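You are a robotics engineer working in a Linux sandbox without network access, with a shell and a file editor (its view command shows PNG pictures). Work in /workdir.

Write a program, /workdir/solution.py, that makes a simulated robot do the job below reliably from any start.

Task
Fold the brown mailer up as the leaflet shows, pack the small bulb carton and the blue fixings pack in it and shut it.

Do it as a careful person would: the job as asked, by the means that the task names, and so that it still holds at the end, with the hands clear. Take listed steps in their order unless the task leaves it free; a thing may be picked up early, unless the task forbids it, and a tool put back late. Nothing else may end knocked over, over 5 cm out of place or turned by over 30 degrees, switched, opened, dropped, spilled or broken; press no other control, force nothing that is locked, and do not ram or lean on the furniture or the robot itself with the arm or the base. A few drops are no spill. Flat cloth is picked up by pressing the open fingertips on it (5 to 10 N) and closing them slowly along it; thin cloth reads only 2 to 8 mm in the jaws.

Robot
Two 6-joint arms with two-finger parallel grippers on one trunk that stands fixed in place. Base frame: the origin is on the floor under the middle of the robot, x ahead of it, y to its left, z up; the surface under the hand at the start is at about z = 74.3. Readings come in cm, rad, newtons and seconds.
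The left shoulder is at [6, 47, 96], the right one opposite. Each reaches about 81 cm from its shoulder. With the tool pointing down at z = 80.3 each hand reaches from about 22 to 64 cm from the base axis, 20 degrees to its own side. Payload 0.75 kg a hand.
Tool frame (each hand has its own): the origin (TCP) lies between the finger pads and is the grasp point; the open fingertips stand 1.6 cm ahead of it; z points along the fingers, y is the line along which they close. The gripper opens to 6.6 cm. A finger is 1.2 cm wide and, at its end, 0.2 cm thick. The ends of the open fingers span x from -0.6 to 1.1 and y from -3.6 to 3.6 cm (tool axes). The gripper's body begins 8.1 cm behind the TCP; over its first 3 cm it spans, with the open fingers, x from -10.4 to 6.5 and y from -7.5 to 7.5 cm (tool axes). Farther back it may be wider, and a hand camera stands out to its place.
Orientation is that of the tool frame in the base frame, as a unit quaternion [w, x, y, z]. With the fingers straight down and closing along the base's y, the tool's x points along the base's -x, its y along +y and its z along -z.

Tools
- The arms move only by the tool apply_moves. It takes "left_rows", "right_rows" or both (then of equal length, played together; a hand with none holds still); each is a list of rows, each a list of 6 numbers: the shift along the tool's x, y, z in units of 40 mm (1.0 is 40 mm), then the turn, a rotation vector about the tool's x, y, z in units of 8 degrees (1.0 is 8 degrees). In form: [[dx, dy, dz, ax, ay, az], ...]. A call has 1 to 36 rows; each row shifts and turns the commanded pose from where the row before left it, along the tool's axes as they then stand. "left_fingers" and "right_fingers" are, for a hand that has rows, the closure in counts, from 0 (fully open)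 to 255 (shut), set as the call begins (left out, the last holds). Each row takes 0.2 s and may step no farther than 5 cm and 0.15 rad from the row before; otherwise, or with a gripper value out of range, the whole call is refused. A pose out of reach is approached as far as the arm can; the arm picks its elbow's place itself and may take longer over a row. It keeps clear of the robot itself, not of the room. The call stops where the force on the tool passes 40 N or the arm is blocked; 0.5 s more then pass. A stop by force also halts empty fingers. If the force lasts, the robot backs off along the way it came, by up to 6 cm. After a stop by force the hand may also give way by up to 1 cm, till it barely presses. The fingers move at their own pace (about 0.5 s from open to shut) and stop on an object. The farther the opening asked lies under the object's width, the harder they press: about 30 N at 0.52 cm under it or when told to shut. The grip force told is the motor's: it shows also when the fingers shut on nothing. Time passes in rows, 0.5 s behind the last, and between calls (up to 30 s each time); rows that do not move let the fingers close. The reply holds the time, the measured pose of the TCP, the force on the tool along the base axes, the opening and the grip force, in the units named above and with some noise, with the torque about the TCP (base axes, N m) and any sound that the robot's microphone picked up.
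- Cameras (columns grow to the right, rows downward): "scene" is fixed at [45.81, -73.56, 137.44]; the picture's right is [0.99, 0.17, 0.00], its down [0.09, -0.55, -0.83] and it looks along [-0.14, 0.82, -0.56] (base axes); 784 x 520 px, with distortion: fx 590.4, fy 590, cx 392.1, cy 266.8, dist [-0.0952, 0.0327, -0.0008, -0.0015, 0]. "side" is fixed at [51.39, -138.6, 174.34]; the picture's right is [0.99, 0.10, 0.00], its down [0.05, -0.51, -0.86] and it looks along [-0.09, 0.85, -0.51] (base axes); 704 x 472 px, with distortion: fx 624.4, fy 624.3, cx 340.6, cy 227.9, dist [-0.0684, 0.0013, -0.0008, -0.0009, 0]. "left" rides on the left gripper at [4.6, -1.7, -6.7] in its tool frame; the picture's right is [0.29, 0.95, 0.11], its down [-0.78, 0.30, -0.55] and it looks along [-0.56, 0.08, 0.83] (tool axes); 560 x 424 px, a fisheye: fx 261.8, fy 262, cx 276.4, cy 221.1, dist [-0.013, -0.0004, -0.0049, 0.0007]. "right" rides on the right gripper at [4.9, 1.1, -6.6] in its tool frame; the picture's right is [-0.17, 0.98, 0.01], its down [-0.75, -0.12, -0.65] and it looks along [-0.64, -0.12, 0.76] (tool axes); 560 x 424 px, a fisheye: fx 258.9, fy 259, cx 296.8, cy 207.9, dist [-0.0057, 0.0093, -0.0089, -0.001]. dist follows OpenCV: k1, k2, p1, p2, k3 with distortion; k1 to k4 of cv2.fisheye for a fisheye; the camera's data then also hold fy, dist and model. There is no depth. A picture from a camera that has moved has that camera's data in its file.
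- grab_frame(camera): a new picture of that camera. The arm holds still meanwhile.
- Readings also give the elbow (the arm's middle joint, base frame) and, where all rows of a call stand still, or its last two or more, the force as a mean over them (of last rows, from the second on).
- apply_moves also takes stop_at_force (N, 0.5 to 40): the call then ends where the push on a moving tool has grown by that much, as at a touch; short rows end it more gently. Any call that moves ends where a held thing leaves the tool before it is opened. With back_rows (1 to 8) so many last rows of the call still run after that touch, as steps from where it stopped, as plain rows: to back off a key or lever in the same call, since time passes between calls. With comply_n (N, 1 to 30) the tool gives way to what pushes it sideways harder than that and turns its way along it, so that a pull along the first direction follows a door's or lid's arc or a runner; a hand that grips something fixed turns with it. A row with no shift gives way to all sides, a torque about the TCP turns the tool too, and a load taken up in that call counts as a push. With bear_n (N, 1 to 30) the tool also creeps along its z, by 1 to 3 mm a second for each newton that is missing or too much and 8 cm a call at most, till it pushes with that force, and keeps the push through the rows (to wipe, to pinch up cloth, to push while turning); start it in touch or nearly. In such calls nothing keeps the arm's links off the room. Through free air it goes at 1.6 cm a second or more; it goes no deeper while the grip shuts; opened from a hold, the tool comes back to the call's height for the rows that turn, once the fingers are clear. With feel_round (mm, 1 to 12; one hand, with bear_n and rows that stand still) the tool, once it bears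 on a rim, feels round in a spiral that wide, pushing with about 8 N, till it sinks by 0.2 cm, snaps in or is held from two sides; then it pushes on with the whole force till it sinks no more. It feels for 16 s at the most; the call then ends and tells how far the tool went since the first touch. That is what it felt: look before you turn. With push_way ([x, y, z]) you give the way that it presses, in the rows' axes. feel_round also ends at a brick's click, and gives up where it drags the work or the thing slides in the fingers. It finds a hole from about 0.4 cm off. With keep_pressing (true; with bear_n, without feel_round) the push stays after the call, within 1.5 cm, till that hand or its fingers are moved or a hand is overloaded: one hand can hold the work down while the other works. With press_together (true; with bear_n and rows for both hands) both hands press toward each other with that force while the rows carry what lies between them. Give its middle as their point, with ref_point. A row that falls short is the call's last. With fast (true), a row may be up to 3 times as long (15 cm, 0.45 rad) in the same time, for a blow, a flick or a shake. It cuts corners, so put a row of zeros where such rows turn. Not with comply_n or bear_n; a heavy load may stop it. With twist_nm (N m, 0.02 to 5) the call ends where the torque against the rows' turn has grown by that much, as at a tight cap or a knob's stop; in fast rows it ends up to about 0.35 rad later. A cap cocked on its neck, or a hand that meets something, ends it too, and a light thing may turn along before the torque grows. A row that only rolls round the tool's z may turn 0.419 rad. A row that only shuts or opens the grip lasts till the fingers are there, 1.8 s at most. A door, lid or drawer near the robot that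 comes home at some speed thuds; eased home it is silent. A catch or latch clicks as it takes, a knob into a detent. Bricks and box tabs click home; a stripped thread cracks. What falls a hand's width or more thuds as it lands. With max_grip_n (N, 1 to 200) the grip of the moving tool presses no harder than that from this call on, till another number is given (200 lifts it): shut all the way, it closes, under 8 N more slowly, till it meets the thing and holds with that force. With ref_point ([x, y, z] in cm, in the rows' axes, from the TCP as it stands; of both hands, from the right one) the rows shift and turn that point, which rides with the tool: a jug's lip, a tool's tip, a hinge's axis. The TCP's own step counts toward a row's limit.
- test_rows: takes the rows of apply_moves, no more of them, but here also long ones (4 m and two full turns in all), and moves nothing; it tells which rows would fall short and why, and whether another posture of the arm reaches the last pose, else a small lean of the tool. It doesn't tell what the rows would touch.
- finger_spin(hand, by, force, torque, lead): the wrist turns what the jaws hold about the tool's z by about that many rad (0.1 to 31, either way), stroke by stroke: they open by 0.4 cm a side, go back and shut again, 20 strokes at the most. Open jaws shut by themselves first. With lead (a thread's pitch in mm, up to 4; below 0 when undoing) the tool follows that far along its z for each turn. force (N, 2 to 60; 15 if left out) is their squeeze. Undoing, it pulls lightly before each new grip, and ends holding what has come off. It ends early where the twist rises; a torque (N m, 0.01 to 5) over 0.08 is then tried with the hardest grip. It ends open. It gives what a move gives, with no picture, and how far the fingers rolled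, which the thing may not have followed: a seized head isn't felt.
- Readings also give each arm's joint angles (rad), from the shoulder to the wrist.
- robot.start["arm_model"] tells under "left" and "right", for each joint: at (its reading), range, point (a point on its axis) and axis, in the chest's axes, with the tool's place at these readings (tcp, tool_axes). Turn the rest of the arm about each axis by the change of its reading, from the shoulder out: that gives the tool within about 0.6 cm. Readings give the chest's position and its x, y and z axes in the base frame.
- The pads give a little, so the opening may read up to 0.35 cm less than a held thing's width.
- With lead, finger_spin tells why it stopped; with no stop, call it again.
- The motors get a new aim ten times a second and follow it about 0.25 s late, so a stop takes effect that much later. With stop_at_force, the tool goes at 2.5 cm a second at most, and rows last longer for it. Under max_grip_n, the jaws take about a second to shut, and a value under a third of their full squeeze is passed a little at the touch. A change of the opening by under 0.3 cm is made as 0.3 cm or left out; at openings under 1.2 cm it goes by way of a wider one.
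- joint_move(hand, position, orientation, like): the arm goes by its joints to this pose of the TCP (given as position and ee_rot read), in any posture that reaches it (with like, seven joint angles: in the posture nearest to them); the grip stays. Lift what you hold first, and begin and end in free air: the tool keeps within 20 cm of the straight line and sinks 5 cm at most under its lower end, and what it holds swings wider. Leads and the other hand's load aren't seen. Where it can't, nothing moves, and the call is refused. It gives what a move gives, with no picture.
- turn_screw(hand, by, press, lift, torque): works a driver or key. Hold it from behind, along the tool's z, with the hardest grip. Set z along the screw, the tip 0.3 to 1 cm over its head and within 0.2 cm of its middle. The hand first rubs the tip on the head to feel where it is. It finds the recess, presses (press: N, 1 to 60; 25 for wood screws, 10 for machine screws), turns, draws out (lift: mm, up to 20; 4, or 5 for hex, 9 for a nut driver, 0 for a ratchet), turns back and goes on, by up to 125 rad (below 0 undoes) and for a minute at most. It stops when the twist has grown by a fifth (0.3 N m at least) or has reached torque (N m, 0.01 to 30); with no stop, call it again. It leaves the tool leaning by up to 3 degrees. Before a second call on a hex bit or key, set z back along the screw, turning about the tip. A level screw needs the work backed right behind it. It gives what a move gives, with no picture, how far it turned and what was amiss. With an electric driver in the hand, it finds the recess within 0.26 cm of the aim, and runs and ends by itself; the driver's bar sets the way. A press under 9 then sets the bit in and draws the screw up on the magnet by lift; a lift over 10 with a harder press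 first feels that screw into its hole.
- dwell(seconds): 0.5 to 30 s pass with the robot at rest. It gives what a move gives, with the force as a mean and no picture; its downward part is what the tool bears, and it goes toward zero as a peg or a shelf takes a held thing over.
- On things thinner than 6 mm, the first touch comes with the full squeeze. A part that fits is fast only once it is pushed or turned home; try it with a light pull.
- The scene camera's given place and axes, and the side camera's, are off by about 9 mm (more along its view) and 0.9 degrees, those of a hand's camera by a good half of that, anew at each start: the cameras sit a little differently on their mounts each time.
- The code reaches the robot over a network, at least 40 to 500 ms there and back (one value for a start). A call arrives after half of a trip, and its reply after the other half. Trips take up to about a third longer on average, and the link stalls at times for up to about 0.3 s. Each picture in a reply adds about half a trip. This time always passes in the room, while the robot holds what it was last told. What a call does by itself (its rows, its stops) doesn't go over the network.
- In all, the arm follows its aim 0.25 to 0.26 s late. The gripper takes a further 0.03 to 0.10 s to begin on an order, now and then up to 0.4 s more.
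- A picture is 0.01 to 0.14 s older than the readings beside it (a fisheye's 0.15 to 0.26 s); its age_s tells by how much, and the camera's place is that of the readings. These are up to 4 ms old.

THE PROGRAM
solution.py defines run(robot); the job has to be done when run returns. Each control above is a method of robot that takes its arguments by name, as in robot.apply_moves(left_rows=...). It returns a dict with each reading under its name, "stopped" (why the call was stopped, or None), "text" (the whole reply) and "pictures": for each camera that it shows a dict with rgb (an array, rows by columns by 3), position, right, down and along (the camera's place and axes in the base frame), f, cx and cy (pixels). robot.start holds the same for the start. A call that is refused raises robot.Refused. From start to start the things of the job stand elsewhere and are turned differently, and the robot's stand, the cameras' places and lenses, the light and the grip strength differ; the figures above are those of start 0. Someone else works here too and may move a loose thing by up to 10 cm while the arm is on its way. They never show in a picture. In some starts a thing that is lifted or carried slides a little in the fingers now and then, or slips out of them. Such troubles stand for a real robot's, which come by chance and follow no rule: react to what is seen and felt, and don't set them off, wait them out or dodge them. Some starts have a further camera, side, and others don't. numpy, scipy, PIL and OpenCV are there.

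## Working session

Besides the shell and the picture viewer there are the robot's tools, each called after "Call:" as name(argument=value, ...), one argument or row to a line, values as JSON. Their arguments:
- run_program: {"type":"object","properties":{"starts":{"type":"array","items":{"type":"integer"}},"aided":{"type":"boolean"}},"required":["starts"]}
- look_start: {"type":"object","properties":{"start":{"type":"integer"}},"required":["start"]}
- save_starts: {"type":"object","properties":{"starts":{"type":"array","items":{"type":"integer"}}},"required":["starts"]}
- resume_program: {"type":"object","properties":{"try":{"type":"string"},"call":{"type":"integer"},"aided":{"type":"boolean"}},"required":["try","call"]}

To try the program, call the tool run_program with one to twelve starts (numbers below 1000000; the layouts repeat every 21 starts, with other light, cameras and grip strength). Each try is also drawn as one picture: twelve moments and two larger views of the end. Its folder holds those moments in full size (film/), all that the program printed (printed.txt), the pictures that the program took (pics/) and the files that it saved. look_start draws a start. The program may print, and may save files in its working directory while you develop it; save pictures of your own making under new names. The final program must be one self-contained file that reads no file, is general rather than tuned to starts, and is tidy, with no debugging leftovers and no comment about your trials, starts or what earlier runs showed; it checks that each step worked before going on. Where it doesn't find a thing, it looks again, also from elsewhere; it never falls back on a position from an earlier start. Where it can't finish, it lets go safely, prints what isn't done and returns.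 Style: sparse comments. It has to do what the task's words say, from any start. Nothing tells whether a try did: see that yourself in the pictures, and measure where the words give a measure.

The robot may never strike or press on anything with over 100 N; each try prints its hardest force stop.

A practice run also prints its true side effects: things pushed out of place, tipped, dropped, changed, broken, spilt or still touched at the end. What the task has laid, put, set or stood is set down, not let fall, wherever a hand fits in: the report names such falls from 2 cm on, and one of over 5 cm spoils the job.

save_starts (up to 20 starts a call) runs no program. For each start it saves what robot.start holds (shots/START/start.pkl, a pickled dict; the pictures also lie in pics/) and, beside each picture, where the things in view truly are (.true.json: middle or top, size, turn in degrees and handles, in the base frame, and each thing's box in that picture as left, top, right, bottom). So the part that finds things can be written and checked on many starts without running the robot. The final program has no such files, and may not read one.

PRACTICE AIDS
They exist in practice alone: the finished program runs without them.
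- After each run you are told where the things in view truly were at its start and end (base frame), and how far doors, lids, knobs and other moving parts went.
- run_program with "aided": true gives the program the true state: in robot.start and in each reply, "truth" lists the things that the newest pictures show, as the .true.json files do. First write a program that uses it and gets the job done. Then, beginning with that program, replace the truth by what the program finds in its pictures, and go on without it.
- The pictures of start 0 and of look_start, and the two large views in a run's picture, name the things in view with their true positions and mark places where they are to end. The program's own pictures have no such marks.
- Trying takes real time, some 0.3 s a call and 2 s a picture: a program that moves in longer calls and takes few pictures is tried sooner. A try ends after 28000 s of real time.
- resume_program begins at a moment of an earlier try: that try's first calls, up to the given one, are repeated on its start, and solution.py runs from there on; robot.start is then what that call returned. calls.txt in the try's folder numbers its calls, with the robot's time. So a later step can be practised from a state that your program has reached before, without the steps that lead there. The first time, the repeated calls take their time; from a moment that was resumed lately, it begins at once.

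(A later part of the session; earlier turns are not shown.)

```bash
cd /workdir && ls . src dev && wc -l src/*.py && cat src/50_job.py
```

```text
.:
dev
pics
runs
shots
solution.py
src
start0
tmp

dev:
__pycache__
a_clamp.py
a_ear.py
a_ear2.py
a_hold.py
a_wall.py
base.py
build
cal1.py
cal2.py
clear.py
dry
dry.py
ed.py
env.py
exp.py
fing.py
full
h.py
head.txt
jl.py
kin.py
lib.py
mk
model.py
o
obs.py
opt.py
pick_cal.py
show.py
srch.py
t1.py
t2.py
t_cal.py
t_col.py
t_ear.py
t_fo.py
t_in.py
t_it.py
t_items.py
tr.py
util.py

src:
00_base.py
10_arm.py
20_model.py
30_vision.py
33_items.py
35_track.py
40_rig.py
50_job.py
   97 src/00_base.py
  152 src/10_arm.py
   82 src/20_model.py
  246 src/30_vision.py
   58 src/33_items.py
  141 src/35_track.py
  171 src/40_rig.py
  681 src/50_job.py
 1628 total
# The job

SURVEY = [(36, -22, 22, 0, 0, -170), (47, -14, 11, 10, -10, -30), (28, -19, 11, 30, 15, -50),
          (29, -10, 10, 25, 5, 140), (41, -8, 13, -25, 50, 70), (37, -23, 10, -20, 35, -160),
          (37, -20, 9, -30, 50, -60), (33, -24, 14, 5, 15, -110)]

WORK_ZONES = np.array([[(18, 70), (-24.5, 28)], [(33, 41), (-31.5, 34)], [(33, 51), (0, 34)]])
FOOTHOLD = np.vstack([BLANK_EDGE[BLANK_EDGE[:, 0] > -4.5, :2], [(21, 15), (21, 19), (21, 23)]])
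TOP_VIEW = pose(tool(0, 10, -140), (-5.6, -6.5, 20.5))
SIDE_VIEW = pose(tool(0, 26, -90), (2, -21, 18))
LOW_VIEW = pose(tool(0, 38, -90), (0, -24, 11))
OVER_WALL = 8.0
Load = namedtuple("Load", "hand name grasp place size")

# Pries: panel, its width, pin inside and along the crease, heading, lean, squeeze, the angle that stays.
PRY_INNER = ("inner", 5.43, 0.3, 0, 180, 27, 8, 10)
PRY_EAR = ("back_ear", 4.76, 1.4, 7.7, 180, 27, 8, 14)
PRY_FRONT = ("front", 5.7, 0.45, -6, -90, 25, 10, 11)

# Strokes: panel, opening, finger, last force, seconds held, and rows of angle, point on the blank, attitude.
EAR_UP = ("back_ear", 3.5, -1, 0, 0, [(0, 7.7, -12.6, 0, 40, 180), (50, 7.7, -12.45, 0, 40, 180)])
BACK = ("back", 0, 0, 3.5, 18, [(40, 14.3, -7.8, -22, 68, -114), (70, 13.3, -7.8, -21, 68, -115),
                                (100, 13.2, -7.8, -20, 68, -116), (153, 13, -7.8, -15, 50, -118)])
FRONT = ("front", 4.5, 1, 5, 10, [(0, -10, 2.3, 38, 0, -90), (158, -10.2, 2.3, 40, 0, -90)])
BACK_EAR = ("back_ear", 0, 0, 1.5, 10, [(0, 6.4, -12.8, -2, 41, 49), (70, 6.5, -12.7, 2, 42, 1),
                                        (156, 7.2, -12.6, 16, 48, -27)])
FRONT_EAR = ("front_ear", 0, 0, 1.5, 10, [(0, -6.4, -12.8, 14, 47, -141), (70, -6.4, -12.7, 7, 45, -167),
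                                          (153, -6.7, -12.6, -2, 43, -206)])


class Job(Rig):
    def __init__(self, robot):
        super().__init__(robot)
        self.outlook = TOP_VIEW
        self.bench = 36.0

    def tour(self, rise):
        """Pictures of the table from many sides, with both hands moving as mirror images."""
        pictures = {hand: [] for hand in SIDE}
        for x, y, z, *attitude in SURVEY:
            q = joints("right", pose(tool(*attitude), (x, y, self.M[2, 3] + z + rise)))
            routes = {}
            for hand, arm in self.arms.items():
                halfway = chain(hand, (q + joints(hand, arm.goal)) / 2)[0]
                routes[hand] = [joints(hand, shifted(halfway, (0, 7 * SIDE[hand], 3))), q]
            self.sweep(routes)
            for hand in SIDE:
                pictures[hand].append(self.look(hand))
        for hand, arm in self.arms.items():
            arm.palette = learn_palette(pictures[hand], self.M[2, 3])
            for picture in pictures[hand]:
                picture.balance(arm)
        return pictures

    def survey(self):
        """Finds the flat blank and calibrates both arms on it."""
        mounts = {hand: arm.mount for hand, arm in self.arms.items()}
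        for rise in 0, 2, 4:
            pictures = self.tour(rise)
            both = pictures["left"] + pictures["right"]
            M, good = calibrate(self.arms, pictures, find_blank(both, self.M[2, 3]))
            if good:
                self.M = M
                return both
            for hand, arm in self.arms.items():
                arm.offset, arm.mount = np.zeros(6), mounts[hand]
        raise Stuck("the flat mailer was not found")

    def scan(self, hand, x=35):
        for y, lean in (16, 8), (25, -10), (38, -12):
            self.travel(hand, sided(hand, pose(tool(0, lean, -90), (x, -y, self.M[2, 3] + 24))), WIDE)
            yield self.look(hand)

    def spot(self, name, pictures):
        """Takes over the best sighting of a thing, if there is a good one."""
        seen = [fit for picture in pictures
                for fit in sightings(picture, name, self.M[2, 3], picture.covered(self.M, self.angles)) if fit[0] < 0.33]
        if seen:
            self.items[name] = min(seen, key=lambda fit: fit[0])[1:]
        return bool(seen)

    def find(self, name, pictures):
        """Finds a thing in these pictures, or else by looking over the whole table."""
        for x in 35, 44, 27:
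            if self.spot(name, pictures):
                return
            pictures = [picture for hand in SIDE for picture in self.views(hand) + list(self.scan(hand, x))]
        if not self.spot(name, pictures):
            raise Stuck(f"the {name} was not found")

    def make_room(self):
        """Chooses where to fold, moves the things to pack out of the hands' way, and slides the blank there."""
        pictures = self.survey()
        scans = [picture for hand in SIDE for picture in self.scan(hand)]
        for name in SIZES:
            if not self.spot(name, scans):
                self.find(name, pictures)
        room = table_room(pictures + scans, self.M, self.items)

        def cramped(place):
            lack = np.maximum(1.5 - room_at(room, FOOTHOLD + place), 0)
            return 20 * lack.max() + 60 * lack.mean() + np.linalg.norm(np.subtract(place, (33, 3)))

        x, y = min(((x, y) for x in np.arange(29.5, 36.1, 0.5) for y in range(1, 7)), key=cramped)
        swept = np.vstack([apply(blend(self.M, flat_pose(x, y, 0, 0), t), BLANK_EDGE[::3]) for t in np.linspace(0, 1, 7)])
        spots = GROUND[(abs(GROUND[..., 0] - 37) < 12) & (abs(abs(GROUND[..., 1]) - 37) < 12)][:, :2]

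        def in_way(points):
            gap = np.minimum(box_distance(points[:, None], WORK_ZONES).min(1), cdist(points, swept[:, :2]).min(1) - 1)
            return np.maximum(4.3 - gap, 0)

        for name in SIZES:
            for _ in range(3):
                here = self.items[name][0][:2, 3]
                if in_way(here[None]) > 0.8:
                    cost = 20 * (in_way(spots) + np.maximum(4.5 - room_at(room, spots), 0)) + cdist([here], spots)[0]
                    self.handle(name, self.put_aside, spots[np.argmin(cost + 1e3 * (spots[:, 1] * here[1] < 0))])
        self.bench += np.clip(2 - room_at(room, np.array([(self.bench - 4, -8.5), (self.bench - 4, 10)])).min(), 0, 1.5)
        self.observe("left")
        self.place("left", x, y)

    def at(self, hand, R, point, lead=(0, 0, 0)):
        """The hand's pose that puts its own point lead at a point of the mailer's frame."""
        return self.M @ sided(hand, pose(R, np.asarray(point, float) - R @ lead))

    def press(self, hand, T, force, opening):
        self.travel(hand, shifted(T, 2 * Z), opening)
        self.move(hand, T, step=0.7)
        self.move(hand, T, push=-force * Z)

    def hold(self, hand, u, force):
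        """Holds the mailer down by its flat side wall."""
        self.press(hand, self.at(hand, tool(0, 43, -90), (u, -13.8, CARD), 0.49 * X), force, 4.4)

    def let_go(self, hand):
        T = self.arms[hand].goal
        self.move(hand, shifted(T, 0.2 * Z), step=0.1)
        self.move(hand, shifted(T, 2 * Z))

    def park(self, hand, view=SIDE_VIEW):
        x, y, z = self.M[:3, 3]
        self.travel(hand, shifted(sided(hand, view), (np.clip(x, 31, 43), np.clip(y, -3, 5), z)), WIDE)

    def views(self, hand, *more):
        """Pictures of the mailer from several sides; free hands end up parked."""
        other, pictures = OTHER[hand], []
        if not self.arms[other].push.any():
            self.park(other)
            pictures.append(self.look(other))
        for view in self.outlook, *more, SIDE_VIEW:
            self.park(hand, view)
            pictures.append(self.look(hand))
        return pictures

    def observe(self, hand, **expected):
        """Sees how the mailer stands after a step that should have left some creases at these angles."""
        expected = {named(hand, name): angle for name, angle in expected.items()}
        before, self.angles = self.angles, {**self.angles, **expected}
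        fits = [follow(self.views(hand), self.M, before, expected)]
        if fits[0][0] < 0.72:
            pictures = self.views(hand, LOW_VIEW)
            walls = {name: self.angles[name] for name in ("front", "back", "lid", "left outer", "right outer")}
            fits = [follow(pictures, self.M, before, {**loose, **expected}) for loose in ({}, walls)]
        share, M, angles = max(fits, key=lambda fit: fit[0])
        if share < 0.55:
            raise Stuck("the mailer is no longer recognised")
        self.M, self.angles = M, angles

    def withdraw(self, hand):
        """Puts back or lets go of whatever the hand has, and backs it away."""
        arm = self.arms[hand]
        if self.load and self.load.hand == hand:
            self.wait(1.5)
            if arm.opening > self.load.size[1] - 0.9:
                above = shifted(self.load.grasp, OVER_WALL * Z)
                self.move(hand, shifted(arm.goal, (above - arm.goal)[2, 3] * Z))
                self.travel(hand, above)
                self.set_down(hand, self.load.grasp, 1)
            self.load = None
        T = arm.pose
        self.move(hand, [T] * 3, grip=min(arm.opening + 1.5, WIDE), max_grip_n=200)
        self.move(hand, shifted(T, 2 * Z - 4 * T[:3, 2]))

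    def until(self, hand, panel, wanted, step, *arguments, least=None):
        """Repeats a step till a panel stays folded that far, or at least as far as the next steps need."""
        crease = named(hand, panel)
        for _ in range(3):
            if self.angles[crease] >= wanted:
                return
            try:
                step(hand, *arguments)
            except Stuck:
                self.withdraw(hand)
                self.observe(hand, **{panel: wanted})
        if self.angles[crease] < (least or wanted):
            raise Stuck(f"the {crease} panel does not stay folded")

    def slide(self, goal):
        """Pins both side walls with the fingertips and moves the mailer along the table."""
        def pinned(hand, M):
            point = apply(M, pins[hand])
            R = tool(np.clip(1.5 * (point[0] - 36), -18, 8), 30, -90)
            return shifted(sided(hand, pose(R, R @ X * -0.49)), point)

        pins, tracks = {}, {}
        for hand, side in SIDE.items():
            pins[hand] = np.array([0, 13.5 * side, CARD])
            if self.angles["back"] < 20:
                pins[hand][:2] = np.clip(36 - apply(self.M, pins[hand])[0], -3, 4.2), 12 * side
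            self.press(hand, pinned(hand, self.M), 7, 0)
            count = int(np.linalg.norm((goal - self.M)[:2, 3]) + 14 * abs(turn_between(self.M, goal)[2])) + 3
            way = [pinned(hand, blend(self.M, goal, t)) for t in np.linspace(0, 1.12, count)]
            tracks[hand] = [(B, 3 * unit((B - A)[:3, 3]) - 7 * Z) for A, B in zip(way, way[1:])]
        self.play(tracks)
        self.M = goal
        self.play({hand: [(shifted(arm.goal, 0.2 * Z), arm.push * k) for k in (0.6, 0.3, 0)] for hand, arm in self.arms.items()})
        self.play({hand: [(shifted(arm.goal, k * Z), arm.push) for k in (1, 2)] for hand, arm in self.arms.items()})

    def place(self, hand, x, y):
        goal = flat_pose(x, y, self.M[2, 3], 0)
        for slack in 1, 1, 1, 1, 1.5, 2:
            if max(np.linalg.norm((self.M - goal)[:2, 3]) / 1.2, abs(turn_between(self.M, goal)[2]) / rad(5)) < slack:
                return
            self.slide(goal)
            self.observe(hand)
        raise Stuck("the mailer does not slide into place")

    def frame(self, hand, panel, **angles):
        """A panel's pose, as if on the right side, with some creases set to other angles."""
        angles = {**self.angles, **{named(hand, name): angle for name, angle in angles.items()}}
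        return sided(hand, fold(angles)[named(hand, panel)])

    def pry(self, hand, how):
        """Pins the card inside a crease with one finger and tips the panel up by its edge with the other."""
        panel, radius, inside, along, heading, lean, squeeze, stays = how
        _, point, axis, _ = PANELS[named("right", panel)]
        out, angle = np.cross(Z, axis), rad(max(self.angles[named(hand, panel)], 0))
        pivot = [*point, CARD] + along * np.abs(axis) - inside * out
        R = tool(0, 0, heading)
        depth = radius * np.sin(angle)

        def held(angle, slack=0.0):
            x, z = inside + radius * np.cos(angle), radius * np.sin(angle) - CARD
            tilt = np.arctan2(z, x) - np.arcsin(depth / np.hypot(x, z))
            width = np.sqrt(x * x + z * z - depth ** 2) + slack
            return self.at(hand, rotation(axis * tilt) @ R, pivot, -Y * np.sign(R[:, 1] @ out) * width / 2), tilt

        arm, start, press = self.arms[hand], held(angle, 0.43)[0], -(6 + 1.5 * squeeze) * Z
        width = inside + radius * np.cos(angle)
        self.travel(hand, shifted(start, (2.3 + depth) * Z), width + 0.43)
        self.approach(hand, shifted(start, (0.6 + depth) * Z))
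        self.move(hand, start, step=0.4)
        self.move(hand, start, push=-9 * Z)
        self.move(hand, [held(angle)[0]] * 3, push=-9 * Z, grip=width - 0.15)
        self.move(hand, [held(angle)[0]] * 6, push=press, grip=0, max_grip_n=squeeze)
        angles = angle + np.r_[np.arange(0, 0.06, 0.012), np.arange(0.08, 1.5, 0.05)]
        self.move(hand, [T for T, tilt in map(held, angles) if tilt < rad(lean)], push=press)
        self.wait(3)
        stays *= arm.opening > 4
        self.move(hand, [arm.goal] * 4, grip=WIDE, max_grip_n=200)
        self.move(hand, shifted(arm.goal, -(2.5 + depth) * arm.goal[:3, 2]))
        self.observe(hand, **{panel: stays})

    def touch(self, hand, panel, point, R, opening=0.0, finger=0, gap=0.0, **angles):
        """The pose in which a finger (or both, if shut) bears on a panel's outer face, and the way it pushes."""
        T, lead = self.frame(hand, panel, **angles), finger * opening / 2 * Y
        own = finger_points(opening, 0.2)
        own = (own[own[:, 1] * finger >= 0] - lead) @ R.T @ T[:3, :3] + (*point, 0)
        under = [name for name in PANELS if depth_in(name, point) > -0.6]
        tip = apply(T, (*point, -max(p[2] for p in own for name in under if depth_in(name, p) > 0)))
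        if tip[2] < 0.25:
            tip += R[:, 2] * (0.25 - tip[2]) / R[2, 2]
        return self.at(hand, R, tip - gap * unit(T[:3, 2] * (1, 1, 0)), lead), (self.M @ sided(hand, T))[:3, 2]

    def insist(self, hand, within=0.45):
        """Makes up for the give of the arm under a load."""
< truncated lines 350-449 >
...1.5)
        self.move(hand, [under(*key) for key in np.linspace((85, 0), (48, 1.5), 6)], step=2)
        self.observe(hand, outer=40, top=1, inner=13)
        if self.angles[hand + " outer"] < 15 < self.angles[hand + " top"]:
            for stroke in BACK_EAR, FRONT_EAR:
                self.bend(hand, stroke)

    def roll_over(self, hand, clicks):
        """Rolls the inner wall over the ears and down into the box."""
        def onto(outer, top, inner, radius, lean, gap=0.0):
            return self.touch(hand, "inner", (-0.5, -15.82 - radius), tool(12, lean, 0), 4.2, -1, gap,
                              outer=outer, top=top, inner=inner)

        outer, top, inner = [self.angles[f"{hand} {panel}"] for panel in ("outer", "top", "inner")]
        keys = [(outer, top, inner, 4, 14, 0), (82, 5, 15, 3.5, 14, 0.5), (90, 8, 18, 1.5, 14, 1), (90, 50, 20, 1.3, 14, 4),
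                (90, 75, 25, 1.6, 14, 4), (90, 80, 35, 3.3, 8, 3), (90, 83, 55, 4.3, 0, 2)]
        if top + inner > 60:
            keys[:-1] = [(outer, top, inner, 1.5, 14, 0), (outer, top, inner, 1.5, 14, 3), (92, top, inner, 1.5, 14, 4),
                         (90, 125 - inner, inner, 3.3, 8, 3)]
        keys = np.array(keys)
        ready = onto(*keys[0, :5], 1.2)[0]
        self.travel(hand, shifted(ready, 2 * Z), 4.2)
        self.move(hand, ready)
        for a, b, force in zip(keys[:, :5], keys[1:, :5], keys[1:, 5]):
            self.move(hand, [onto(*key)[0] for key in np.linspace(a, b, 7)], push=force * onto(*b)[1])
        self.lock_side(hand, clicks)

    def astride(self, hand, opening, lean, height, outside=0.0):
        """A pose with one finger on each side of a side wall."""
        return self.at(hand, tool(12, lean, 0), (-0.7, -9.48 - outside, height), max(opening, 1.2) / 2 * Y)

    def lock_side(self, hand, clicks):
        """Pinches the foot of the double wall and rocks it down till the tabs click into their slots."""
        self.move(hand, [self.astride(hand, 4.2, -2, 1.4, 0.2)] * 2, push=-2 * Z, step=0.4)
        for opening, lean in (3.2, -1), (2.3, 2), (0, 5):
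            self.move(hand, [self.astride(hand, opening, lean, 1.35)] * 3, step=0.3, grip=opening)
        for lean, force in (1, 9), (-3, 15), (-5, 18), (3, 18), (-5, 20), (3, 18), (-5, 20):
            self.move(hand, [self.astride(hand, 0, lean, 1.1)] * 2, push=-force * Z)
            if self.clicks >= clicks or self.arms[hand].opening < 0.4:
                break
        self.move(hand, [self.astride(hand, 0, 0, 1.1)] * 2, push=-4 * Z)
        self.unclamp(hand)
        self.angles.update({hand + " back ear": 90, hand + " front ear": 90})
        self.observe(hand, outer=90, top=80, inner=100)

    def seat_tabs(self, hand, clicks):
        for u in -0.7, -2.5, 0.5:
            if self.clicks < clicks:
                self.press(hand, self.at(hand, tool(14, 5, 0), (u, -8.9, 6.1), -0.49 * X), 17, 0)
                self.wait(1)
                self.let_go(hand)
                self.observe(hand)

    def fold_side(self, hand, clicks):
        self.until(hand, "outer", 28, self.raise_side)
        self.until(hand, "outer", 80, self.roll_over, clicks)
        self.angles.update({hand + " outer": 90, hand + " top": 80, hand + " inner": 100})
        self.seat_tabs(hand, clicks)

    def clamp_side(self, hand):
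        self.travel(hand, self.astride(hand, 2.4, 5, 7.5, 0.6), 2.4)
        self.move(hand, self.astride(hand, 2.4, 2, 2, 0.6))
        self.move(hand, [self.astride(hand, 0, 2, 2)] * 4, grip=0)
        self.move(hand, self.astride(hand, 0, 2, 2), push=-10 * Z)

    def unclamp(self, hand, tilt=0):
        T = self.arms[hand].goal
        self.move(hand, [T] * 2)
        self.move(hand, [T] * 3, grip=2.6)
        ahead, up = self.M[:3, 0], T[:3, 2] / T[2, 2] * (self.M[2, 3] + 7.3 - T[2, 3])
        T = pose(rotation(-self.M[:3, 1] * rad(tilt)) @ T[:3, :3], T[:3, 3] + ahead * tilt / 40)
        self.move(hand, [T, shifted(T, up - ahead * (up @ ahead))])

    def drag(self, hand, x, y):
        """Slides the box, which that hand has clamped, to a place."""
        arm, goal = self.arms[hand], flat_pose(x, y, self.M[2, 3], 0)
        grasp, held = inv(self.M) @ arm.goal, inv(arm.pose) @ self.M
        self.move(hand, arm.goal, push=-Z)
        self.move(hand, [goal @ grasp] * 2, push=-Z)
        self.M = levelled(arm.pose @ held, self.M[2, 3])

    def fold_tuck(self, hand):
        def fork(angle, away=0.0):
            T = self.frame(hand, "tuck", tuck=angle)
            R = T[:3, :3] @ axes_from(rotation(Z * rad(25)) @ Y, X)
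            return self.at(hand, R, apply(T, (24.3, -5.3, CARD / 2)), away * Z)

        first = self.angles["tuck"]
        self.travel(hand, fork(first, 4.5), 3)
        self.move(hand, fork(first))
        self.move(hand, [fork(first)] * 4, grip=0)
        self.move(hand, [fork(angle) for angle in np.linspace(first, 112, 15)], push=2 * self.M[:3, 0])
        self.move(hand, [fork(angle) for angle in range(105, 54, -10)])
        self.move(hand, [fork(55)] * 3, grip=2.5)
        self.move(hand, fork(55, 4.5))
        self.observe(hand, tuck=55)

    def fold_wing(self, hand):
        """One finger swings the wing round; then the other backs the lid and both pinch the crease."""
        lid = self.frame(hand, "lid")

        def attitude(turn):
            return lid[:3, :3] @ rotation(Y * rad(90)) @ rotation(Z * rad(turn)) @ tool(0, 70, -90)

        def swing(angle, gap=0.0):
            radius, give = between([(3, 3.7, 0), (14, 3.7, 0.6), (50, 3.5, 0.6), (100, 3.2, 0.4)], angle)
            T, way = self.touch(hand, "wing", (16, -8.2 - radius), attitude(32), 4, 1, gap, wing=angle)
            return shifted(T, -give * self.M[:3, 0]), way

        def pinch(opening, turn, depth, gap=0.0):
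            return self.at(hand, attitude(turn), apply(lid, (16, depth - 8.2, -gap)), -opening / 2 * Y)

        first = self.angles[hand + " wing"]
        ready = swing(first, 1.2)[0]
        self.travel(hand, shifted(ready, -2.5 * ready[:3, 2]), 4)
        self.move(hand, [ready, swing(first)[0]], step=0.5)
        for angles in np.linspace(first, 100, 15).reshape(3, -1):
            self.move(hand, [swing(angle)[0] for angle in angles], push=3 * swing(angles[-1])[1])
        for opening, turn, depth, force in (2.8, 24, 2.8, 3), (1.3, 12, 3.1, 1):
            self.move(hand, [pinch(opening, turn, depth)] * 2, push=force * swing(90)[1], grip=opening)
        self.wait(3)
        self.move(hand, [pinch(3.8, 18, 2.5, 0.4), pinch(3.8, 24, -2.5, 0.8)], grip=3.8)
        self.observe(hand, wing=90)

    def back_up(self, hand):
        """Sets the fingertips behind the box so that it cannot slide away."""
        R = rotation(Z * rad(32)) @ tool(0, 58, -90)
        far, near = [self.touch(hand, "back", (10.2, -2), R, gap=gap)[0] for gap in (1.8, 0.05)]
        self.travel(hand, far, 0)
        self.move(hand, near, step=0.4)

    def shut_lid(self, hand):
        """Brings the lid down with one finger on it while the other steers the tuck in behind the front wall."""
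        def corner(lid, tuck, inset, opening, rise=0.0):
            rear = apply(self.frame(hand, "lid", lid=lid), (21.71 - inset, 0, 0))
            line = apply(self.frame(hand, "tuck", lid=lid, tuck=tuck), [(u, 0, 0) for u in np.arange(23.5, 29, 0.02)])
            across = unit(line[np.argmin(np.abs(np.linalg.norm(line - rear, axis=1) - opening))] - rear)
            R = rotation(Y * np.arcsin(across[2])) @ tool(0, np.interp(lid, (0, 50), (36, 12)), -90)
            return self.at(hand, R, rear + rise * Z, -opening / 2 * Y)

        first = self.angles["lid"]

        def onto(tuck, gap=0.0):
            R = sided(hand, inv(self.M) @ corner(first, 90, 1.8, 4.4))[:3, :3]
            return self.touch(hand, "tuck", (25.5, 0), R, 4.4, 1, gap, tuck=tuck)[0]

        self.travel(hand, shifted(onto(self.angles["tuck"], 1.2), 0.7 * Z), 4.4)
        self.move(hand, [onto(tuck) for tuck in np.linspace(self.angles["tuck"], 90, 6)], step=0.6)
        self.move(hand, corner(first, 92, 2, 4.4), push=-3 * Z)
        self.move(hand, [corner(lid, 92, 2, 4.4) for lid in np.linspace(first, 48, 12)], push=-3 * Z)
        self.angles.update(lid=45, tuck=95)
        self.back_up(OTHER[hand])
        for lid in (48, 55, 62, 69):
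            self.move(hand, [corner(lid, 118, 2.3, 3.1)] * 2, push=2 * self.M[:3, 0] - 3 * Z, step=0.4, grip=3.1)
            self.insist(OTHER[hand], 0.3)
        self.move(hand, [corner(70, 95, 2.2, 4.6)] * 2, push=-3 * Z, grip=4.6)
        for lid in (77, 84, 92):
            T = self.at(hand, tool(25, 12, -90), apply(self.frame(hand, "lid", lid=lid), (19.7, 0, 0)), -2.3 * Y)
            self.move(hand, [T, T], push=-4 * Z, step=0.4)
        self.move(hand, shifted(T, -5 * T[:3, 2]), step=0.5)
        self.move(OTHER[hand], shifted(self.arms[OTHER[hand]].goal, 2.5 * self.M[:3, 0]))
        self.observe(hand, lid=90, tuck=90)

    def grasp(self, hand, T, size):
        """The easier of the two ways to take a thing across its width, and how wide the fingers may open there."""
        centre = (*T[:2, 3], self.M[2, 3] + 0.5 * size[2] - 0.4)
        ways = [pose(T[:3, :3] @ rotation(Z * turn) @ tool(17, 0, 0), centre) for turn in (0, np.pi)]
        card = apply(self.M, card_points(self.angles))
        G = max(ways, key=lambda G: min(8 * joint_room(joints(hand, G)), *self.clearance(hand, G, WIDE, card)[[0, 2]]))
        return G, WIDE if finger_distance(G, WIDE, card) > 0.4 else size[1] + 1

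    def pick(self, hand, name):
        arm = self.arms[hand]
        for _ in range(4):
            aim = self.grasp(hand, *self.items[name])[0]
            self.travel(hand, shifted(aim, 6.5 * Z), WIDE)
            self.find(name, [self.look(hand)])
            (G, opening), size = self.grasp(hand, *self.items[name]), self.items[name][1]
            if np.linalg.norm((G - aim)[:3, 3]) < 1.2 and np.linalg.norm(turn_between(G, aim)) < 0.3:
                break
        self.travel(hand, shifted(G, 6.5 * Z), opening)
        self.approach(hand, shifted(G, (size[2] / 2 + 1) * Z), 0.2)
        self.move(hand, [G, G], step=0.6)
        self.move(hand, [G] * 7, grip=0, max_grip_n=7)
        if abs(arm.opening - size[1]) > 0.9:
            raise Stuck(f"the fingers missed the {name}")
        self.load = Load(hand, name, G, *self.items[name])

    def set_down(self, hand, G, rise):
        self.move(hand, [shifted(G, 0.8 * Z)])
        self.move(hand, [G, G], step=0.3, push=-1.5 * Z)
        load, self.load = self.load, None
        self.items[load.name] = G @ inv(load.grasp) @ load.place, load.size
        self.move(hand, [G] * 3, grip=self.arms[hand].opening + 0.9, max_grip_n=200)
        self.move(hand, shifted(G, rise * Z))

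    def handle(self, name, carry, *arguments):
        """Picks a thing up, carries it somewhere, and sees where it lies afterwards."""
        hand = "left" if self.items[name][0][1, 3] > self.M[1, 3] else "right"
        try:
            self.pick(hand, name)
            carry(hand, *arguments)
        except Stuck:
            self.withdraw(hand)
        self.find(name, [self.look(hand)])
        return hand

    def put_aside(self, hand, spot):
        G = self.load.grasp
        end = pose(G[:3, :3], (*spot, G[2, 3]))
        self.move(hand, [shifted(G, 1.2 * Z), shifted(end, 1.2 * Z)])
        self.set_down(hand, end, 6.5)

    def put_in(self, hand):
        G = self.load.grasp
        height, v = G[2, 3] - self.M[2, 3], self.load.size[1] / 2 - 5.3
        if any(self.packed(name) and SIDE[hand] * self.corners(name)[:, 1].mean() > 0 for name in SIZES):
            v = -v
        slot = self.at(hand, tool(17, 0, 0), (0.4, v, height))
        beside = self.at(hand, tool(17, 0, 0), (-1.5, -17, height))
        if abs(apply(inv(self.M), G[:3, 3])[1]) > 16:
            self.move(hand, shifted(G, 3.5 * Z))
            self.travel(hand, shifted(beside, 3.5 * Z))
            G = beside
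        self.move(hand, shifted(G, OVER_WALL * Z), step=1.5)
        self.travel(hand, shifted(slot, OVER_WALL * Z))
        self.approach(hand, shifted(slot, 6.3 * Z), 0.2)
        self.set_down(hand, slot, 6.5)

    def corners(self, name):
        T, size = self.items[name]
        return apply(inv(self.M) @ T, CORNERS * size)

    def packed(self, name):
        return np.all(abs(self.corners(name) - (0.6, 0, 0)) < (5.3, 7.8, 5))

    def pack(self, name):
        for _ in range(5):
            self.observe(self.handle(name, self.put_in))
            if self.packed(name):
                return
        raise Stuck(f"the {name} does not lie in the box")

    def raise_walls(self):
        for hand in SIDE:
            self.until(hand, "inner", 6, self.pry, PRY_INNER, least=4)
        self.raise_back("left")
        self.place("right", 43.1, 0.5)
        self.raise_front("right")
        self.let_go("left")
        self.place("right", self.bench, 1)

    def fold_sides(self):
        self.hold("left", 0, 14)
        self.fold_ears("right")
        self.clamp_front("right")
        self.let_go("left")
        self.observe("left")
        self.fold_ears("left")
        self.straighten_back("left")
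        self.fold_side("left", clicks=2)
        self.clamp_side("left")
        self.unclamp("right")
        self.observe("right")
        self.fold_side("right", clicks=4)
        self.drag("left", self.bench, 0.5)
        self.unclamp("left")
        self.observe("left")
        self.seat_tabs("left", clicks=4)

    def shut_box(self):
        self.outlook = LOW_VIEW
        self.clamp_front("left")
        self.observe("right")
        self.until("right", "tuck", 40, self.fold_tuck)
        self.unclamp("left")
        for hand in "right", "left":
            self.clamp_front(OTHER[hand], -0.3, 10, 2.2, 96, 14)
            self.observe(hand)
            self.until(hand, "wing", 75, self.fold_wing)
            self.unclamp(OTHER[hand], 20)
            self.observe(OTHER[hand])
        self.until("right", "lid", 86, self.shut_lid)
        if self.angles["tuck"] < 45:
            raise Stuck("the tuck is not behind the front wall")


def run(robot):
    job = Job(robot)
    steps = [("laying the mailer ready", job.make_room),
             ("raising the front and back walls", job.raise_walls),
             ("folding the side walls", job.fold_sides),
             ("packing the bulb carton", lambda: job.pack(CARTON)),
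             ("packing the fixings pack", lambda: job.pack(PACK)),
             ("shutting the lid", job.shut_box)]
    try:
        while steps:
            steps[0][1]()
            del steps[0]
    except (Stuck, robot.Refused) as trouble:
        print(f"Stopped: {trouble}. Not done: {', '.join(name for name, _ in steps)}.")
        for hand in SIDE:
            with suppress(Stuck, robot.Refused):
                job.withdraw(hand)
        return
    print("The mailer is folded, packed and shut." + " Not all four tabs were heard to click." * (job.clicks < 4))
```

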